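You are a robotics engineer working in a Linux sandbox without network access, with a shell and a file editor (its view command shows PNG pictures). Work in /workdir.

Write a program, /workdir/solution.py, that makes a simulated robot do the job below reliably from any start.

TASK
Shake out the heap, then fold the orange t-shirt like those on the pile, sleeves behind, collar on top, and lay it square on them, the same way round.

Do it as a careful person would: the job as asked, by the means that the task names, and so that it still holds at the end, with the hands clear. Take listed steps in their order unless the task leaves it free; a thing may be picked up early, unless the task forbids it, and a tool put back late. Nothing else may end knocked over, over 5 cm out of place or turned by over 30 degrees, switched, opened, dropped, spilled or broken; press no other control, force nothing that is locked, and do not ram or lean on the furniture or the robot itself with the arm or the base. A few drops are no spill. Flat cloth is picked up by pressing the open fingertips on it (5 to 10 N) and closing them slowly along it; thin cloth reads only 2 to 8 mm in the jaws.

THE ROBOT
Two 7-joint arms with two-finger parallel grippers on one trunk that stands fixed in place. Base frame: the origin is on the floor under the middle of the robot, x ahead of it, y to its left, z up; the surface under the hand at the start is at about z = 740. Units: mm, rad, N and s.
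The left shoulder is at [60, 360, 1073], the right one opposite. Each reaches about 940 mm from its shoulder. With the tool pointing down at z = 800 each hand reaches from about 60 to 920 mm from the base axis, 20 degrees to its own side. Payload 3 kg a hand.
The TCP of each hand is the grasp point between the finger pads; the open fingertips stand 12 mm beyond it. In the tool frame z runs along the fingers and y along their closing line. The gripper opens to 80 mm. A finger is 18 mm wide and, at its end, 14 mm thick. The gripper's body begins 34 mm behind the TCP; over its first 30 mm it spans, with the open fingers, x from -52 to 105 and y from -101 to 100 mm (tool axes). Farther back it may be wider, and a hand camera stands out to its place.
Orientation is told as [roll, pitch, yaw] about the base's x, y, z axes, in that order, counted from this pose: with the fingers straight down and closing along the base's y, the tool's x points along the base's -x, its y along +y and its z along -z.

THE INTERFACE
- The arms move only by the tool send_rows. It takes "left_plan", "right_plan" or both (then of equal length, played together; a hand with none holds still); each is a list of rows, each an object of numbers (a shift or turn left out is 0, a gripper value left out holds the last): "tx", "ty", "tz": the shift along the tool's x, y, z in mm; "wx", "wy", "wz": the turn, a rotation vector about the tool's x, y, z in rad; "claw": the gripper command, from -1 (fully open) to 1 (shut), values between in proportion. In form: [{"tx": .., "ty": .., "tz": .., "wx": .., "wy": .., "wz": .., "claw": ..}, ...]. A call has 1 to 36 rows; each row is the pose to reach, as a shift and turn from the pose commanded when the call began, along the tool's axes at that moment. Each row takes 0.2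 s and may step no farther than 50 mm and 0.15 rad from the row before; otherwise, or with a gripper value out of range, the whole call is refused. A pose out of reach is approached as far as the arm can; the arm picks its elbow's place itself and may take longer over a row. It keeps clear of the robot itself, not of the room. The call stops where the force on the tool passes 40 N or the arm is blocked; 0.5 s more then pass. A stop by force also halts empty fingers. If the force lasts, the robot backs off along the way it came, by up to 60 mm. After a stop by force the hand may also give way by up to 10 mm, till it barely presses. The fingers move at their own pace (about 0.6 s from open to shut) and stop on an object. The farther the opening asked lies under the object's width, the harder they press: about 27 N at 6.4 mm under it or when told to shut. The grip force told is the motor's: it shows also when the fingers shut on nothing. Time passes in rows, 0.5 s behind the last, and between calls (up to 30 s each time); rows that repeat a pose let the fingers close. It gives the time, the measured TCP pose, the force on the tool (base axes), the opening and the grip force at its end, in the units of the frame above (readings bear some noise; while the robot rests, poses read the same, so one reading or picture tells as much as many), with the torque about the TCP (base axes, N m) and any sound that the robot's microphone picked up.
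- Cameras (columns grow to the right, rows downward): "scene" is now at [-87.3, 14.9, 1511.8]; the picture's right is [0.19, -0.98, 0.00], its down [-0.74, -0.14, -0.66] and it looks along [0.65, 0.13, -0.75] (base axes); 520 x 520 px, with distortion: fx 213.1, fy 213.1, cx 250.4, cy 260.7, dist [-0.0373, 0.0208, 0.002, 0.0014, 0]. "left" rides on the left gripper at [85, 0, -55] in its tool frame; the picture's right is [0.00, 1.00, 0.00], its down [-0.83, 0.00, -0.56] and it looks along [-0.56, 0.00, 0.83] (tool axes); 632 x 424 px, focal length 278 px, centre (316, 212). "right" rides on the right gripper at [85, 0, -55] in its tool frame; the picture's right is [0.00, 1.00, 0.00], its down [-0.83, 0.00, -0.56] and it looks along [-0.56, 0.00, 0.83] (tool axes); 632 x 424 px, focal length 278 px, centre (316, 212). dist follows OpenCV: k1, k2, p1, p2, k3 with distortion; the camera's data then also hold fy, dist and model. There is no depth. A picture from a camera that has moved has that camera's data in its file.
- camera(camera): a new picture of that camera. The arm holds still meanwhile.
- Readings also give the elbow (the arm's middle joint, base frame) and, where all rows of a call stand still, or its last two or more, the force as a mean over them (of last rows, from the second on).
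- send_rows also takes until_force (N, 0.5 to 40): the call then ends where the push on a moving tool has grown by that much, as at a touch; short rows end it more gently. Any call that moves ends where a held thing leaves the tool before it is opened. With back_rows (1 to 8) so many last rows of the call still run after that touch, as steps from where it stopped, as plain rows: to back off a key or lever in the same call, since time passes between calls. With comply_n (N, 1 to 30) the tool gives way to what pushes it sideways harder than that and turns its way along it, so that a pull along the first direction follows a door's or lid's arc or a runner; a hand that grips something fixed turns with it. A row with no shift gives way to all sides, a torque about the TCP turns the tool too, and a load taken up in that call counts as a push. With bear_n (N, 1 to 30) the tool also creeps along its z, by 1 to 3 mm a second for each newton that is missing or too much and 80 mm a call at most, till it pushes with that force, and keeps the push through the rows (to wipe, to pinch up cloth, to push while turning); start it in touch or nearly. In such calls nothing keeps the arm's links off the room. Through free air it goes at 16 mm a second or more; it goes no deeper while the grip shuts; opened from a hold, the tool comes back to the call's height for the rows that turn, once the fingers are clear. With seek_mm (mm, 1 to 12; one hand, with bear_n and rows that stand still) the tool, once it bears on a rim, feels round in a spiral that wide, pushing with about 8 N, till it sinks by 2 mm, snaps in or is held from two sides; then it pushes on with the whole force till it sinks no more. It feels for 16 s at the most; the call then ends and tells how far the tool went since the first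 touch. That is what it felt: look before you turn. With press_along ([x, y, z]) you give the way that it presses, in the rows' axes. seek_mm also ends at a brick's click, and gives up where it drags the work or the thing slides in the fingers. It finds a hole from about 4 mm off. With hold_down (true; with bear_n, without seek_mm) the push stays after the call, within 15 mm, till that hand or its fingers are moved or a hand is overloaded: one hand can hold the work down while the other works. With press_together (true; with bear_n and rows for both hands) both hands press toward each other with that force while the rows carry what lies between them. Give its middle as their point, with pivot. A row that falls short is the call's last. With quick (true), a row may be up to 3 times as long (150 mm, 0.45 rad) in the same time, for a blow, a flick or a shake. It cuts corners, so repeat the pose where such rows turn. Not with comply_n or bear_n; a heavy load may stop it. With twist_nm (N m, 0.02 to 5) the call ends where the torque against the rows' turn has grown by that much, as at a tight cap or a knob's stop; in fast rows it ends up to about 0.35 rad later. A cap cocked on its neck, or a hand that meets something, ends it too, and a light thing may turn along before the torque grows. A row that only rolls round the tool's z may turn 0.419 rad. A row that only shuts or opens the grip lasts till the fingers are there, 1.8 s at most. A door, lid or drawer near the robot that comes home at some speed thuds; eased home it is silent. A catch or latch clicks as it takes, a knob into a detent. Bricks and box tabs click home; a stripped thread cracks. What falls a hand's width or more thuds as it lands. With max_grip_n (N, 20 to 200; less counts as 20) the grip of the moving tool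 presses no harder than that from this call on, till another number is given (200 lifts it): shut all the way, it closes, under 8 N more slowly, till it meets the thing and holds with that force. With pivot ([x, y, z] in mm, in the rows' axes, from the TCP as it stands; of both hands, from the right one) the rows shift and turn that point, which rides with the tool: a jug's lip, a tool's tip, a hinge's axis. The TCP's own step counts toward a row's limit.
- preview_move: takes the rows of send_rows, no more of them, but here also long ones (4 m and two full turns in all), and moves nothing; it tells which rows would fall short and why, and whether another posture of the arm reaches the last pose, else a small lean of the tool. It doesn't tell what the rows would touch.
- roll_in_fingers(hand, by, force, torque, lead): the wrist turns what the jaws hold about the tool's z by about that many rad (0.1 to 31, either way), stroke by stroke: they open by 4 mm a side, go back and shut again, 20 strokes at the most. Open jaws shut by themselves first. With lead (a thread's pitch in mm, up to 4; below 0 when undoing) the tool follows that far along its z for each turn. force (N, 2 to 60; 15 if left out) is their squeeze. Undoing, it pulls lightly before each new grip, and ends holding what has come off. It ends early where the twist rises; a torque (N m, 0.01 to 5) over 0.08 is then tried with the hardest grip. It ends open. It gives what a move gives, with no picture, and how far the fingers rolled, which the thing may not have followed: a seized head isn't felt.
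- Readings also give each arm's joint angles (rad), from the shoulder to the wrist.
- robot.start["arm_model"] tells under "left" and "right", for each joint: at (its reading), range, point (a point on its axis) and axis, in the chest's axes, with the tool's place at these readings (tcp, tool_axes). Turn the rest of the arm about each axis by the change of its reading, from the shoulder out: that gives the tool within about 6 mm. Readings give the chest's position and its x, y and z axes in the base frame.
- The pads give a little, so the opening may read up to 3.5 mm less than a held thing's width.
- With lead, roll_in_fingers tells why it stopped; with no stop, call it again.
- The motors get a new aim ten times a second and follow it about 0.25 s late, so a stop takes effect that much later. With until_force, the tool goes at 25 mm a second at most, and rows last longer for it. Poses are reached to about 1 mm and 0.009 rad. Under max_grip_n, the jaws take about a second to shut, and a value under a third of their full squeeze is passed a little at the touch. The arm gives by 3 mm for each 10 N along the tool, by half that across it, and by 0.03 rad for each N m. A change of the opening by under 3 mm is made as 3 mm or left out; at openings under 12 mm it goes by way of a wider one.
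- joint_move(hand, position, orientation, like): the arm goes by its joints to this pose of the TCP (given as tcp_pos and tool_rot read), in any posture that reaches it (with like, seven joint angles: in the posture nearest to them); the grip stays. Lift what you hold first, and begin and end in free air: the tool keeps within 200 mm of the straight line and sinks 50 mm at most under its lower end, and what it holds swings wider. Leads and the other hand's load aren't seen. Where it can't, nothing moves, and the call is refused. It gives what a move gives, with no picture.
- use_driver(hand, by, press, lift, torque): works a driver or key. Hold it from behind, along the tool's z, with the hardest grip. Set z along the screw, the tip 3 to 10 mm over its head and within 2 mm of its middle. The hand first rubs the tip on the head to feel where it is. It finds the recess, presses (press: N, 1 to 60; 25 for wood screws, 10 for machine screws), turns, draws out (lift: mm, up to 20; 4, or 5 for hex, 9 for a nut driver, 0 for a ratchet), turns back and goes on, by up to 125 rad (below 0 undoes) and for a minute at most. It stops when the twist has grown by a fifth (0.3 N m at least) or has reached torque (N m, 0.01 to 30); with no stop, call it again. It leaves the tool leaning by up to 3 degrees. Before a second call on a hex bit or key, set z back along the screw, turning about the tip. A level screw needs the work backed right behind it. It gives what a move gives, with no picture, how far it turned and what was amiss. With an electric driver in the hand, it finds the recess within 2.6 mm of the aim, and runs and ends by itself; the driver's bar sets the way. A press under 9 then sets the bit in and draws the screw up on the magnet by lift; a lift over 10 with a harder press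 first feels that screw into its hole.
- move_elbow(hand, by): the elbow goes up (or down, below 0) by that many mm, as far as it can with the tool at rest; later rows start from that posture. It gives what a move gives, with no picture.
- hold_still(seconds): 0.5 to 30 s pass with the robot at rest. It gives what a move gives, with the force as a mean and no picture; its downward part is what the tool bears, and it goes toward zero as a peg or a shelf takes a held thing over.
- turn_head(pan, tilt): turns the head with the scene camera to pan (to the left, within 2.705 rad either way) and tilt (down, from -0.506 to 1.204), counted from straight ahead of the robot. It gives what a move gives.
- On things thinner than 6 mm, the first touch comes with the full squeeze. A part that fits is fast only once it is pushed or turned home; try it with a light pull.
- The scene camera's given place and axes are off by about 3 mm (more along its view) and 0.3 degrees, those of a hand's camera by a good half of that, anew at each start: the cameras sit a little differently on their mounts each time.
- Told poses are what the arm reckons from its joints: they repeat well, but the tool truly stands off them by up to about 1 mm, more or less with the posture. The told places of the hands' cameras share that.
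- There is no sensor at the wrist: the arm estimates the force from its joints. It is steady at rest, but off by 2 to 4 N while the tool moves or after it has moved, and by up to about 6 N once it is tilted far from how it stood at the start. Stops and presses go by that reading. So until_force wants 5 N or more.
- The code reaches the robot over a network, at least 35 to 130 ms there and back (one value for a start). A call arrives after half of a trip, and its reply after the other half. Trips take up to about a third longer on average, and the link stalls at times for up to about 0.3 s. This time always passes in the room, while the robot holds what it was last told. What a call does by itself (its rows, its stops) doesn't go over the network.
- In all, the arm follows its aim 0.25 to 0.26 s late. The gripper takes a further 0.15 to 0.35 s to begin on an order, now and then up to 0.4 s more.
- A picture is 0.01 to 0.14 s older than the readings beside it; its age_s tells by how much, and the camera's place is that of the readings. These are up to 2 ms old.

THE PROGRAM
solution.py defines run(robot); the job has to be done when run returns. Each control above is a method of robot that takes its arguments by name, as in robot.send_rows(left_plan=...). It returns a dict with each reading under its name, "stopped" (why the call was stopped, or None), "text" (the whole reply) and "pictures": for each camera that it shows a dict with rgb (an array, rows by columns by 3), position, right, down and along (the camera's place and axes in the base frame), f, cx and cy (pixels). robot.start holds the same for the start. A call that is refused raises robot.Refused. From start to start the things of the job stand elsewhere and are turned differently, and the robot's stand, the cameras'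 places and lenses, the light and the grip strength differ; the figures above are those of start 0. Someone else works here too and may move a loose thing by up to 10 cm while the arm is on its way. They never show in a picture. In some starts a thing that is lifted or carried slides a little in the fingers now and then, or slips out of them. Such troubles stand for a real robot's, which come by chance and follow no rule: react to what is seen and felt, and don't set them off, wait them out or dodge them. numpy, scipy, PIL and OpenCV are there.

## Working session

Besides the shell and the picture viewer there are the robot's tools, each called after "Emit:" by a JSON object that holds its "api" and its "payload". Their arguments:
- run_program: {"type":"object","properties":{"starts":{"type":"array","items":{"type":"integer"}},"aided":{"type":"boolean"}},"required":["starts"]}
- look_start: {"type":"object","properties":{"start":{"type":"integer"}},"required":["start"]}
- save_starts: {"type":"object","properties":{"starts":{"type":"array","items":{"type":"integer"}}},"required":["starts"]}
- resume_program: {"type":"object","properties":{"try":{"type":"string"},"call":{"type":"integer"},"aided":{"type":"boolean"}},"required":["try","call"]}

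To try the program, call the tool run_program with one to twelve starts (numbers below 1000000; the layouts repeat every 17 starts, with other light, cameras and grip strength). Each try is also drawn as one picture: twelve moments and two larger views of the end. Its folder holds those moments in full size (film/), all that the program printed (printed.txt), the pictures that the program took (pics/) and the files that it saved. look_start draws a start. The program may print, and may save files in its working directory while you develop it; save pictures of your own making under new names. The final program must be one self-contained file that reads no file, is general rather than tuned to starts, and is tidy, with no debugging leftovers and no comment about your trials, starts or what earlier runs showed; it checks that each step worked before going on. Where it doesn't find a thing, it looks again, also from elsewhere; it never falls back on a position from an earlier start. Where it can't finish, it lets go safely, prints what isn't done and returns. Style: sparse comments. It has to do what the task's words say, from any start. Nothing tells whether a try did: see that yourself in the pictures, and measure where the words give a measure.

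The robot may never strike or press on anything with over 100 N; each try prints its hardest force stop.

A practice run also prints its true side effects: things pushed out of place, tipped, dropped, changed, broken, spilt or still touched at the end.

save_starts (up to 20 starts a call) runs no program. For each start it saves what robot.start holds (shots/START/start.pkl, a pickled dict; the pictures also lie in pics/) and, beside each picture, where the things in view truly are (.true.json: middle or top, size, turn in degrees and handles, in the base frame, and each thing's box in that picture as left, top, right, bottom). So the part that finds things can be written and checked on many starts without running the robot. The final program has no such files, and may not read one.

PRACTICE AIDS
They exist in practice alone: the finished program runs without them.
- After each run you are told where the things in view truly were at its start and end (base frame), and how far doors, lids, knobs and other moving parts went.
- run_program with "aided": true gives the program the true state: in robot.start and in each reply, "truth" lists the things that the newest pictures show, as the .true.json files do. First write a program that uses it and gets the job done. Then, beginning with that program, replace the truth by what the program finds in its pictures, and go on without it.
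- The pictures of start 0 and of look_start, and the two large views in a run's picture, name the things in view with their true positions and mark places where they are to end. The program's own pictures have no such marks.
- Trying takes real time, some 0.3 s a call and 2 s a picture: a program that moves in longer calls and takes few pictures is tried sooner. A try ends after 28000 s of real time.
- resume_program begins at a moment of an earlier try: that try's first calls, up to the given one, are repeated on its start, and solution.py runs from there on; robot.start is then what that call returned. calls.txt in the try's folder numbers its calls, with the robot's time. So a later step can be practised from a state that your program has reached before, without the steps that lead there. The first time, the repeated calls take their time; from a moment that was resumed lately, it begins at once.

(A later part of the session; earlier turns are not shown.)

View /workdir/v/a.png

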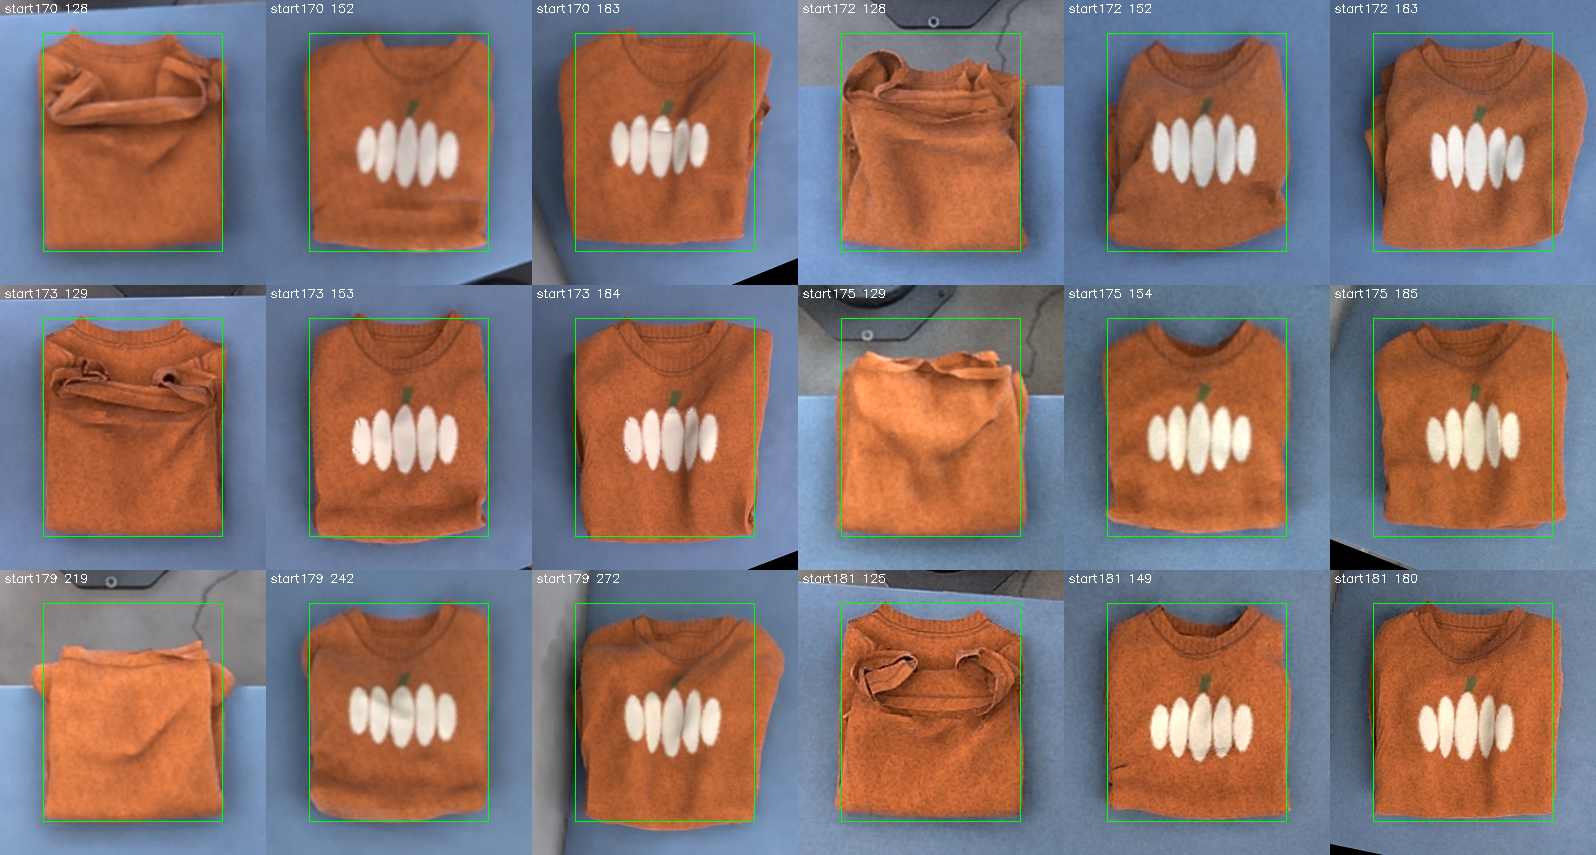

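```bash
cd /workdir; cat mk.sh; wc -l src/*; cat src/a_head.py src/b_vision.py
```

```text
#!/bin/bash
cd /workdir; cat src/a_head.py src/b_vision.py src/c_arms.py src/d_plan.py src/e_job.py > final.py
cat final.py src/z_dbg.py "$@" > solution.py; python3 -m py_compile solution.py && python3 -m pyflakes final.py 2>/dev/null; wc -l final.py
   60 src/a_head.py
  247 src/b_vision.py
  155 src/c_arms.py
  137 src/d_plan.py
  629 src/e_job.py
   72 src/z_dbg.py
 1300 total
"""Shake out a heaped T-shirt, fold it like those on the pile and lay it on them."""
import contextlib
import functools
import itertools
import math
from typing import NamedTuple

import cv2
import numpy as np
from scipy import ndimage
from scipy.spatial.transform import Rotation

HANDS = ("left", "right")
SIDE = {"left": 1, "right": -1}
TABLE = 740.0
QUARTER = math.pi / 2

# The garment lying flat: width of the body, and length from the hem to the collar's tips.
BODY, LENGTH = 320.0, 422.0


class Setback(Exception):
    """A step did not work; the job can go on from a new look."""


class OutOfReach(Setback):
    """No grip was found for a step; nothing has been moved."""


class Lost(Setback):
    """The shirt is not to be seen beside the pile."""


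def unit(angle):
    return np.array([math.cos(angle), math.sin(angle)])


def heading(v):
    return math.atan2(v[1], v[0])


def wrap(angle, period=2 * math.pi):
    return (angle + period / 2) % period - period / 2


class Frame(NamedTuple):
    """Axes on the table: u runs along the angle, v to its left."""
    origin: np.ndarray
    angle: float

    @property
    def axes(self):
        return np.array([unit(self.angle), unit(self.angle + QUARTER)])

    def at(self, u, v=0.0):
        return self.origin + np.stack(np.broadcast_arrays(u, v), -1) @ self.axes

    def local(self, points):
        return (points - self.origin) @ self.axes.T


# ---------------------------------------------------------------- seeing

CELL = 2.0
CORNER = np.array([150.0, -650.0])
GRID = CORNER + CELL * np.stack(np.mgrid[:550, :800], -1)
ORANGE = np.array([0.56, -0.5])  # log(red / green), log(blue / green)


def sample(layer, points):
    index = np.rint((np.asarray(points) - CORNER) / CELL).astype(int)
    return layer[np.clip(index[..., 0], 0, layer.shape[0] - 1), np.clip(index[..., 1], 0, layer.shape[1] - 1)]


def disc(radius):
    size = 2 * round(radius / CELL) + 1
    return cv2.getStructuringElement(cv2.MORPH_ELLIPSE, (size, size))


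def morph(mask, operation, radius):
    return cv2.morphologyEx(mask.astype(np.uint8), operation, disc(radius)) > 0


def blobs(mask, least_area):
    labels, count = ndimage.label(mask)
    areas = np.bincount(labels.ravel(), minlength=count + 1)[1:] * CELL ** 2
    return [labels == k + 1 for k in np.argsort(-areas) if areas[k] >= least_area]


def hull_mask(points):
    cells = np.rint((points - CORNER) / CELL).astype(np.int32)[:, ::-1]
    return cv2.fillConvexPoly(np.zeros(GRID.shape[:2], np.uint8), cv2.convexHull(cells.copy()), 1) > 0


def distance_from(mask):
    """Distance from a region, negative inside it."""
    outside, inside = (cv2.distanceTransform(m.astype(np.uint8), cv2.DIST_L2, 5) for m in (~mask, mask))
    return CELL * (outside - inside)


def is_orange(tint):
    red, blue = tint[..., 0], tint[..., 1]
    return (red > 0.39) & (blue < -0.2) & (blue > -0.3 - 1.1 * red)


def colours(picture):
    """Per pixel: the tint, with the camera's colour cast taken out, and the brightness of blue."""
    rgb = cv2.GaussianBlur(picture["rgb"].astype(np.float32), (0, 0), 0.8)
    level = np.log(rgb + 3)
    tint = level[..., [0, 2]] - level[..., [1]]
    cloth = is_orange(tint)
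    if cloth.sum() > 500:
        tint -= np.clip(np.median(tint[cloth], 0) - ORANGE, -0.13, 0.13)
    return np.dstack([tint, rgb[..., 2]])


def newly_covered(before, after):
    """The pixels of a fixed camera that showed bare table and now show cloth."""
    old = colours(before)
    bare = old[..., 0] - old[..., 1] < -0.22
    return int(ndimage.binary_opening(bare & is_orange(colours(after)), np.ones((2, 2))).sum())


class View:
    """A hand camera's picture, seen from above on a level plane at height z."""

    def __init__(self, picture, z, opened=True):
        self.picture, self.z = picture, z
        self.eye = np.asarray(picture["position"], float)
        rays = np.dstack([GRID, np.full(GRID.shape[:2], z)]) - self.eye
        depth = np.maximum(rays @ picture["along"], 1e-3)
        a, b = rays @ picture["right"] / depth, rays @ picture["down"] / depth
        column, row = picture["cx"] + picture["f"] * a, picture["cy"] + picture["f"] * b
        rows, columns = picture["rgb"].shape[:2]
        fingers = (b > 0.25) & (np.abs(a) > 0.32) & (np.abs(a) < 0.32 + 1.2 * b) & opened
        self.seen = (column > 1) & (column < columns - 2) & (row > 1) & (row < rows - 2) & ~fingers
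        layers = cv2.remap(colours(picture), column.astype(np.float32), row.astype(np.float32), cv2.INTER_LINEAR)
        self.tint, self.blue = layers[..., :2], layers[..., 2]
        self.warmth = self.tint[..., 0] - self.tint[..., 1]
        sure = morph(self.seen & is_orange(self.tint), cv2.MORPH_OPEN, 2)
        self.cloth = sure | (morph(sure, cv2.MORPH_DILATE, 4) & self.seen & (self.warmth > 0.35))
        self.filled = ndimage.binary_fill_holes(self.cloth)

    def cast(self, points, z):
        """Where points at height z appear on this view's plane."""
        return self.eye[:2] + (points - self.eye[:2]) * (self.eye[2] - self.z) / (self.eye[2] - z)

    def pale(self):
        if not self.cloth.any():
            return self.cloth
        return self.seen & (self.blue > 2.0 * np.median(self.blue[self.cloth])) & (self.warmth > -0.2) & ~self.cloth

    def motifs(self):
        """Frames of the pale prints that lie wholly on orange cloth; u is across the print's longer side."""
        found = []
        for blob in blobs(morph(self.pale() & self.filled, cv2.MORPH_CLOSE, 8), 3000):
            points = GRID[blob]
            spread, axes = np.linalg.eigh(np.cov(points.T))
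            if spread[1] < 50 ** 2 and 1.3 < spread[1] / spread[0] < 5:
                found.append(Frame(points.mean(0), heading(axes[:, 0])))
        return found

    def table(self, probe):
        """The connected surface that has the colour prevailing in the probe region."""
        bare = self.seen & ~self.filled
        if not (bare & probe).any():
            return np.zeros_like(bare)
        usual = np.median(self.tint[bare & probe], 0)
        alike = np.linalg.norm(cv2.GaussianBlur(self.tint.copy(), (0, 0), 1.5) - usual, axis=-1) < 0.19
        return morph(bare & alike, cv2.MORPH_OPEN, 6)


def nearest(frames, point, limit):
    close = [frame for frame in frames if np.linalg.norm(frame.origin - point) < limit]
    return min(close, key=lambda frame: np.linalg.norm(frame.origin - point), default=None)


def extents(points, stations, half=4.0):
    """Least and greatest v of local points in bands around the stations on u; nan where there are none."""
    out = np.full((len(stations), 2), np.nan)
    for k, u in enumerate(stations):
        band = points[np.abs(points[:, 0] - u) <= half, 1]
        if len(band):
            out[k] = band.min() - CELL / 2, band.max() + CELL / 2
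    return out[:, 0], out[:, 1]


class Pile(NamedTuple):
    """The stack of folded shirts; the frame is at its middle and u points to the collar."""
    frame: Frame
    width: float
    length: float
    top: float
    motif: float

    def corners(self, margin=0.0):
        u, v = self.length / 2 + margin, self.width / 2 + margin
        return self.frame.at(np.array([u, u, -u, -u]), np.array([v, -v, -v, v]))

    def silhouette(self, view, margin):
        return hull_mask(np.vstack([view.cast(self.corners(margin), z) for z in (TABLE, self.top)]))


def folded_shirt(picture, motif, top):
    """The folded shirt round a print, from a picture taken above it; None if there is no such shape."""
    rim = View(picture, top - 16)
    blob = next((b for b in blobs(rim.filled, 15000) if sample(b, motif.origin)), None)
    if blob is None:
        return None
    steps = np.arange(0.0, 220.0)

    def reach(u, v, du, dv):
        inside = sample(blob, motif.at(np.asarray(u)[..., None] + du * steps, np.asarray(v)[..., None] + dv * steps))
        return np.where(inside.all(-1), steps[-1], inside.argmin(-1))

    lanes = np.linspace(-60, 60, 13)
    ahead, behind = reach(0.0, lanes, 1, 0), reach(0.0, lanes, -1, 0)
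    if np.median(behind) > np.median(ahead):
        return folded_shirt(picture, motif._replace(angle=wrap(motif.angle + math.pi)), top)
    front, back = np.percentile(ahead, 85) + 4, np.median(behind)
    left, right = (np.percentile(reach(np.linspace(-40, 100, 15), 0.0, 0, s), 40) for s in (1, -1))
    width, length = min(left + right, 2 * min(left, right) + 10) + 4, front + back
    if not (0.45 * BODY < width < 0.75 * BODY and 0.4 * LENGTH < length < 0.65 * LENGTH):
        return None
    return Pile(Frame(motif.at((front - back) / 2), motif.angle), width, length, top, (back - front) / 2)


def height_by_parallax(first, second):
    """The height of a point, from (view, place on its plane) in two views."""
    (a, p), (b, q) = first, second
    slope_a, slope_b = (p - a.eye[:2]) / (a.z - a.eye[2]), (q - b.eye[:2]) / (b.z - b.eye[2])
    gap = (p - slope_a * a.z) - (q - slope_b * b.z)
    return float(-gap @ (slope_a - slope_b) / np.sum((slope_a - slope_b) ** 2))


class Shape:
    """The outline of the loose shirt."""

    def __init__(self, mask, view):
        self.mask = mask
        self.points = GRID[mask & ~morph(mask, cv2.MORPH_ERODE, 2)]
        self.centre = GRID[mask].mean(0)
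        self.printed = (view.pale() & mask).sum() * CELL ** 2 > 1200
        hull = cv2.convexHull(self.points.astype(np.float32))
        self.tips = cv2.approxPolyDP(hull, 5, True)[:, 0].astype(float)

    def inset(self, tip, depth):
        """The point about that deep in the cloth behind a tip."""
        cloth = GRID[self.mask]
        near = cloth[np.linalg.norm(cloth - tip, axis=1) < 1.6 * depth].mean(0)
        return tip + depth * (near - tip) / np.linalg.norm(near - tip)

    def edge(self, frame, lanes):
        """How far the cloth reaches along u, in lanes that lie to the left of the frame's u axis by that much."""
        return extents(frame.local(self.points)[:, ::-1], lanes)[1]

    def hems(self):
        """Frames at the straight edges of the body's width between square corners, the best first; u points out."""
        found = []
        for angle in np.radians(np.arange(-180, 180, 2)):
            frame = Frame(self.centre, angle)
            frame = Frame(frame.at(frame.local(self.points)[:, 0].max()), angle)
            reach = self.sides(frame, [-40, -65, -90, -115])
            width, middle = np.mean(reach[1] + reach[-1]), np.mean(reach[1] - reach[-1]) / 2
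            if not 0.82 * BODY < width < 1.08 * BODY:
                continue
            edge = self.edge(frame, middle + np.linspace(-0.42, 0.42, 10) * width)
            flaws = np.abs(np.r_[edge - np.median(edge), reach[1] - middle - width / 2, reach[-1] + middle - width / 2])
            if np.all(flaws < 20):
                found.append((flaws.mean() + 0.1 * abs(width - BODY), Frame(frame.at(np.median(edge), middle), angle)))
        return [frame for _, frame in sorted(found, key=lambda hem: hem[0])]

    def corners(self, frame, inset):
        """The points that far inside the two corners of the edge at the frame."""
        lanes = [s * (reach[0] - inset) for s, reach in self.sides(frame, [-35]).items()]
        return frame.at(self.edge(frame, lanes) - inset, lanes)

    def sides(self, frame, stations):
        """How far the cloth reaches to the left (key 1) and to the right (key -1) of the frame's u axis."""
        low, high = extents(frame.local(self.points), stations)
        return {1: high, -1: -low}

    def ends(self, frame):
        """Least and greatest u near the frame's axis."""
        low, high = extents(frame.local(self.points)[:, ::-1], np.linspace(-65, 65, 11))
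        if np.isnan(high).sum() > 5:
            raise Setback("the shirt is not where it was left")
        return np.nanpercentile(low, 15), np.nanmedian(high)

    def aligned(self, frame, depth, side=0, half=0.0):
        """The frame, set on the end that u points to and on the middle line of the cloth behind it.

        With a side, that line is taken to run the given half widths from this side's edge.
        """
        stations = np.linspace(-25, -depth, 12)
        frame = Frame(frame.at(0.0, frame.local(self.centre)[1]), frame.angle)
        for _ in range(3):
            frame = Frame(frame.at(self.ends(frame)[1]), frame.angle)
            reach = self.sides(frame, stations)
            line = side * (reach[side] - half) if side else (reach[1] - reach[-1]) / 2
            good = np.isfinite(line)
            if good.sum() < 7:
                raise Setback("the shirt has lost its shape")
            slope, offset = np.polyfit(stations[good], line[good], 1)
            frame = Frame(frame.at(0.0, offset), frame.angle + math.atan(slope))
        return frame
```

```bash
cd /workdir; cat src/c_arms.py src/d_plan.py
```

```text
# ---------------------------------------------------------------- moving

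DOWN = np.diag([-1.0, 1.0, -1.0])
SHOULDER = {"left": np.array([60.0, 360.0, 1073.0]), "right": np.array([60.0, -360.0, 1073.0])}
SPAN, LEAST_SPAN = 718.0, 320.0
CAMERA = np.array([85.0, 0.0, -55.0])
CAMERA_TILT = 0.594
TOUCH = TABLE + 15


def pose(point, z, yaw=0.0, pitch=0.0, roll=0.0):
    """A pose is x, y, z, yaw, pitch, roll. Pitch leans the hand without tilting the fingers' closing line."""
    return np.array([point[0], point[1], z, yaw, pitch, roll])


def placed(old, point=None, z=None):
    return np.r_[old[:2] if point is None else point, old[2] if z is None else z, old[3:]]


def rotation(p):
    return Rotation.from_euler("xyz", p[[5, 4, 3]]).as_matrix() @ DOWN


def spare_reach(hand, p):
    fingers = rotation(p)[:, 2]
    wrist = p[:3] - 207 * fingers - SHOULDER[hand]
    along = wrist @ fingers
    return SPAN - math.hypot(math.sqrt(wrist @ wrist - along ** 2) - 88, along)


def distance(hand, point):
    return np.linalg.norm(point[:2] - SHOULDER[hand][:2])


def leaned(hand, p):
    """The pose, leaned towards the shoulder as far as it takes to reach it."""
    home = unit(heading(SHOULDER[hand][:2] - p[:2]) - p[3])
    for lean in np.arange(0, 0.55, 0.02):
        tried = p + lean * np.array([0, 0, 0, 0, home[0], -home[1]])
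        if spare_reach(hand, tried) >= (0 if lean == 0 else 6):
            break
    return tried


def stretch(legs, step):
    """Poses from start to goal for each hand, equally many, and near enough to each other to be rows."""
    count = max(1, *(math.ceil(np.linalg.norm((b - a)[:3]) / step) for a, b in legs.values()))
    while True:
        tracks = {hand: [a] + [leaned(hand, p) for p in np.linspace(a, b, count + 1)[1:]] for hand, (a, b) in legs.items()}
        turn = max(np.linalg.norm(np.diff(track, axis=0)[:, 3:], axis=1).max() for track in tracks.values())
        if turn < 0.128 or count > 100:
            return {hand: track[1:] for hand, track in tracks.items()}
        count = max(count + 1, int(count * turn / 0.14))


REST = {"left": pose((480, 300), 1060), "right": pose((440, -340), 1080)}


class Arms:
    """Moves by ways: for each hand a list of poses, all lists of one length."""

    def __init__(self, robot):
        self.robot, self.now = robot, dict(robot.start)
        self.wall = math.inf

    def call(self, control, **arguments):
        try:
            reply = getattr(self.robot, control)(**arguments)
        except self.robot.Refused as refusal:
            raise Setback(f"{control} was refused: {refusal}") from None
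        self.now.update(reply)
        return reply

    def pose(self, hand):
        return np.r_[self.now[hand + "_tcp_pos"], self.now[hand + "_tool_rot"][::-1]]

    def width(self, hand):
        return self.now[hand + "_width"]

    def holds(self, hand):
        return 0.8 < self.width(hand) < 14

    def picture(self, hand):
        return self.call("camera", camera=hand)["pictures"][hand]

    def plans(self, tracks, openings=None):
        plans = {}
        for hand, track in tracks.items():
            here = self.pose(hand)
            axes = rotation(here)
            rows = plans[hand + "_plan"] = []
            for k, p in enumerate(track):
                values = np.r_[(p[:3] - here[:3]) @ axes, Rotation.from_matrix(axes.T @ rotation(p)).as_rotvec()]
                rows.append(dict(zip(("tx", "ty", "tz", "wx", "wy", "wz"), map(float, values))))
                if openings is not None:
                    rows[-1]["claw"] = float(1 - openings[k] / 40)
        return plans

    def tracks(self, ways, step):
        tracks = {hand: [self.pose(hand)] for hand in ways}
        for goals in zip(*ways.values()):
            legs = {hand: (tracks[hand][-1], leaned(hand, goal)) for hand, goal in zip(ways, goals)}
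            for hand, poses in stretch(legs, step).items():
                tracks[hand] += poses
        return {hand: track[1:] for hand, track in tracks.items()}

    def fits(self, ways):
        rows = self.plans({hand: [leaned(hand, p) for p in way] for hand, way in ways.items()})
        try:
            return "fall short" not in self.robot.preview_move(**rows)["text"]
        except self.robot.Refused:
            return False

    def play(self, tracks, openings=None, **options):
        return self.call("send_rows", **self.plans(tracks, openings), **options)["stopped"]

    def go(self, ways, opening=None, step=44.0, until_force=None):
        """Follow the ways; with until_force, return whether a touch ended them."""
        tracks = self.tracks(ways, step)
        options = {"until_force": until_force} if until_force else {}
        while any(tracks.values()):
            rows = 6 if self.mind_elbow() else 36
            part = {hand: track[:rows] for hand, track in tracks.items()}
            tracks = {hand: track[rows:] for hand, track in tracks.items()}
            stopped = self.play(part, None if opening is None else [opening] * rows, **options)
            if stopped and until_force:
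                return True
            if stopped:
                raise Setback(stopped)
            if any(np.linalg.norm(self.pose(hand)[:3] - track[-1][:3]) > 20 for hand, track in part.items()):
                raise Setback("a hand fell short of its goal")
        return False

    def bear(self, hands, force, opening, rows=3):
        self.play({hand: [self.pose(hand)] * rows for hand in hands}, [opening] * rows, bear_n=force)

    def set_opening(self, hands, opening):
        self.play({hand: [self.pose(hand)] for hand in hands}, [opening])

    def mind_elbow(self):
        """Raise the left elbow if it has swung out towards the wall, and return whether it had."""
        swung = self.now["left_elbow"][1] > self.wall - 160 and abs(self.now["left_joint angles"][2]) > 0.15
        if swung:
            self.call("move_elbow", hand="left", by=200)
        return swung

    def straighten(self, hand):
        """Undo the sideways creep of the elbow; the hand has to be in free air."""
        joints, here = self.now[hand + "_joint angles"], self.pose(hand)
        if abs(joints[2]) > 0.15:
            turn = -SIDE[hand] * heading(here[:2] - SHOULDER[hand][:2])
            like = [turn, joints[1], 0.0, joints[3], 0.0, joints[5], turn + SIDE[hand] * here[3]]
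            self.call("joint_move", hand=hand, position=here[:3].tolist(), orientation=here[:2:-1].tolist(),
                      like=[float(angle) for angle in like])

# ---------------------------------------------------------------- planning

# The underside of a hand in its tool frame: fingertips, palm, the box behind it and the camera's stalk.
UNDERSIDE = np.array([(x, s * y, z) for s in (1, -1) for x, y, z in (
    (9, 32, 12), (-9, 32, 12), (0, 0, 12), (20, 100, -34), (-20, 100, -34), (31, 65, -34), (-31, 65, -34),
    (31, 30, -34), (-52, 22, -40), (72, 25, -43), (107, 25, -43))], float)

# For folding the left (1) and the right (-1) side: how the hand on the sleeve leans to pass under the other arm.
SLEEVE_PITCH = {1: -0.15, -1: -0.3}
# Where along the shirt a sleeve may be pinched, counted from the hem, and at what cost.
SLEEVE_STATIONS = {-325: 0.0, -345: 0.2, -305: 0.2, -288: 0.8}


def underside(p):
    return p[:3] + UNDERSIDE @ rotation(p).T


def apart(poses):
    """Whether there is room between the hands."""
    if len(poses) < 2:
        return True
    line = unit(heading(poses["left"] - poses["right"]))
    return (underside(poses["left"])[:, :2] @ line).min() > (underside(poses["right"])[:, :2] @ line).max() + 12


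def lattice(us, vs):
    return np.stack(np.meshgrid(us, vs), -1).reshape(-1, 2).astype(float)


class Grip(NamedTuple):
    """Where a hand comes down, and how it shifts while it closes so as not to drag the cloth."""
    pose: np.ndarray
    shift: np.ndarray
    cost: float

    @property
    def closed(self):
        return self.pose + self.shift


class Room:
    """What is known of the table: its free surface, its near edge and the pile."""

    def __init__(self, hands):
        middle = np.mean(hands, 0)[:2]
        self.probe = np.all(np.abs(GRID - middle) < (130, 280), -1)
        self.free = np.zeros(GRID.shape[:2], bool)
        self.edge = self.wall = self.pile = self.from_things = self.from_pile = None

    def note(self, view):
        surface = np.logical_or.reduce([view.table(self.probe | self.free), *blobs(view.filled, 8000)])
        seen = morph(view.seen, cv2.MORPH_ERODE, 8)
        self.free[seen] = morph(surface, cv2.MORPH_CLOSE, 10)[seen]
        if self.pile:
            self.set_pile(self.pile)

    def find_edges(self):
        top = blobs(self.free, 50000)
        if not top:
            raise Setback("no table in sight")
        lanes = top[0][:, self.probe.any(0)]
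        self.edge = float(CORNER[0] + CELL * np.median(lanes.argmax(0)[lanes.any(0)]))
        self.wall = float(np.percentile(GRID[top[0]][:, 1], 99.5))

    def set_pile(self, pile):
        self.pile = pile
        self.from_pile = distance_from(hull_mask(pile.corners(4)))
        things = ~self.free & (GRID[..., 0] > self.edge + 12) & (self.from_pile > 25)
        self.from_things = distance_from(morph(things, cv2.MORPH_OPEN, 6))

    def space(self, points):
        return np.minimum(sample(self.from_things, points), sample(self.from_pile, points))

    def clearance(self, p, shifts=np.zeros(2)):
        """The room round a hand at the pose, or at the pose shifted to many places."""
        points, heights = underside(p)[:, :2] + shifts[..., None, :], underside(p)[:, 2]
        pile = np.maximum(sample(self.from_pile, points), 3 * (heights - self.pile.top))
        table = 3 * (heights[UNDERSIDE[:, 2] < 0].min() - TABLE)
        return np.minimum(np.minimum(sample(self.from_things, points), pile).min(-1), table)

    def grips(self, hand, point, yaw, pitch=0.0, outward=(0.0, 0.0), opening=0.0, z=TOUCH, twist=1.6, roll=0.0):
        """The ways to pinch at a point that are in reach and clear of everything, nearest to the wish first."""
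        if point[0] < self.edge + 15 or distance(hand, point) < LEAST_SPAN:
            return []
        found = []
        turns = np.linspace(-twist, twist, 2 * math.ceil(twist / 0.27) + 1)
        for turn, lean in itertools.product(turns, (0, -0.15, -0.3, -0.42, 0.15, 0.3, 0.42)):
            p = pose(point, z, yaw + turn, lean, roll)
            spare, clearance = spare_reach(hand, p), self.clearance(p)
            if -3.0 < SIDE[hand] * p[3] < 1.9 and spare >= 0 and clearance >= 9:
                closing = np.r_[rotation(p)[:, 1], 0, 0, 0]
                cost = (1.6 * abs(turn) / twist + 2.5 * abs(lean - pitch)
                        + 0.06 * max(0, 20 - clearance) + 0.02 * max(0, 25 - spare))
                found.append(Grip(p, -(opening / 2 - 1) * (closing[:2] @ outward) * closing, cost))
        return sorted(found, key=lambda grip: grip.cost)

    def layout(self):
        """Where to lay the shirt, hem far and collar near, with room for the hands; the frame is at the hem."""
        cloth = np.vstack([lattice(range(-420, 11, 43), range(-160, 161, 40)),
                           lattice((-360, -325, -290), (-230, -195, 195, 230))])
        near = max(self.edge, 310)
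        hems = lattice(np.arange(near + LENGTH - 90, near + LENGTH + 140, 5), np.arange(-200, 330, 5))
        best = []
        for angle in (0.0, 0.1, -0.1):
            axes = Frame(np.zeros(2), angle)

            def room(u, v, pitch):
                on_table = (hems + axes.at(u, v))[:, 0] > self.edge + 30
                return np.where(on_table, self.clearance(pose(axes.at(u, v), TOUCH, angle, pitch), hems), -40)

            gaps = [self.space(hems[:, None] + axes.at(*cloth.T)).min(1)]
            for side, pitch in SLEEVE_PITCH.items():
                gaps.append(room(-27, side * 155, -0.15))
                gaps.append(np.max([room(u, side * 185, pitch) - 20 * cost for u, cost in SLEEVE_STATIONS.items()], 0))
            reach = np.max([np.linalg.norm(hems + axes.at(u, SIDE[hand] * v) - SHOULDER[hand][:2], axis=1)
                            for hand in HANDS for u, v in ((-18, 65), (-325, -200))], 0)
            overhang = np.maximum(0, near + 20 - (hems[:, 0] - LENGTH) + 150 * abs(angle))
            score = (np.minimum(np.min(gaps, 0), 26) - 0.15 * overhang - 0.1 * np.maximum(0, reach - 750)
                     - 0.4 * np.maximum(0, reach - 805) - 3 * np.maximum(0, reach - 830)
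                     - 50 * abs(angle) - 0.02 * np.abs(hems[:, 1]))
            best.append((score.max(), Frame(hems[score.argmax()], angle)))
        return max(best, key=lambda option: option[0])[1]

    def landing(self):
        """A frame for the middle of the folded shirt: in both hands' reach, and as nearly abreast of the pile as can be."""
        pile = self.pile
        offsets = lattice(range(-200, 201, 10), range(-560, -319, 10))
        places, axes = pile.frame.at(*offsets.T), Frame(np.zeros(2), np.clip(pile.frame.angle, -0.3, 0.15))
        taken = places[:, None] + axes.at(*np.vstack([lattice((-115, -40, 40, 115), (-95, 0, 95)),
                                                      [(-30, 185), (40, 185), (-92, 170), (-92, -170)]]).T)
        gap = np.minimum(self.space(taken).min(1), taken[:, :-2, 0].min(1) - max(self.edge, 310))
        reach = np.max([np.linalg.norm(places + axes.at(102, SIDE[hand] * 63) - SHOULDER[hand][:2], axis=1)
                        for hand in HANDS], 0)
        cost = (np.abs(offsets[:, 0]) * np.exp((offsets[:, 1] + 320) / 250) - 0.12 * offsets[:, 1]
                + 3 * np.maximum(0, 25 - gap) + 0.2 * np.maximum(0, reach - 800) + 3 * np.maximum(0, reach - 850))
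        return Frame(places[cost.argmin()], axes.angle)
```

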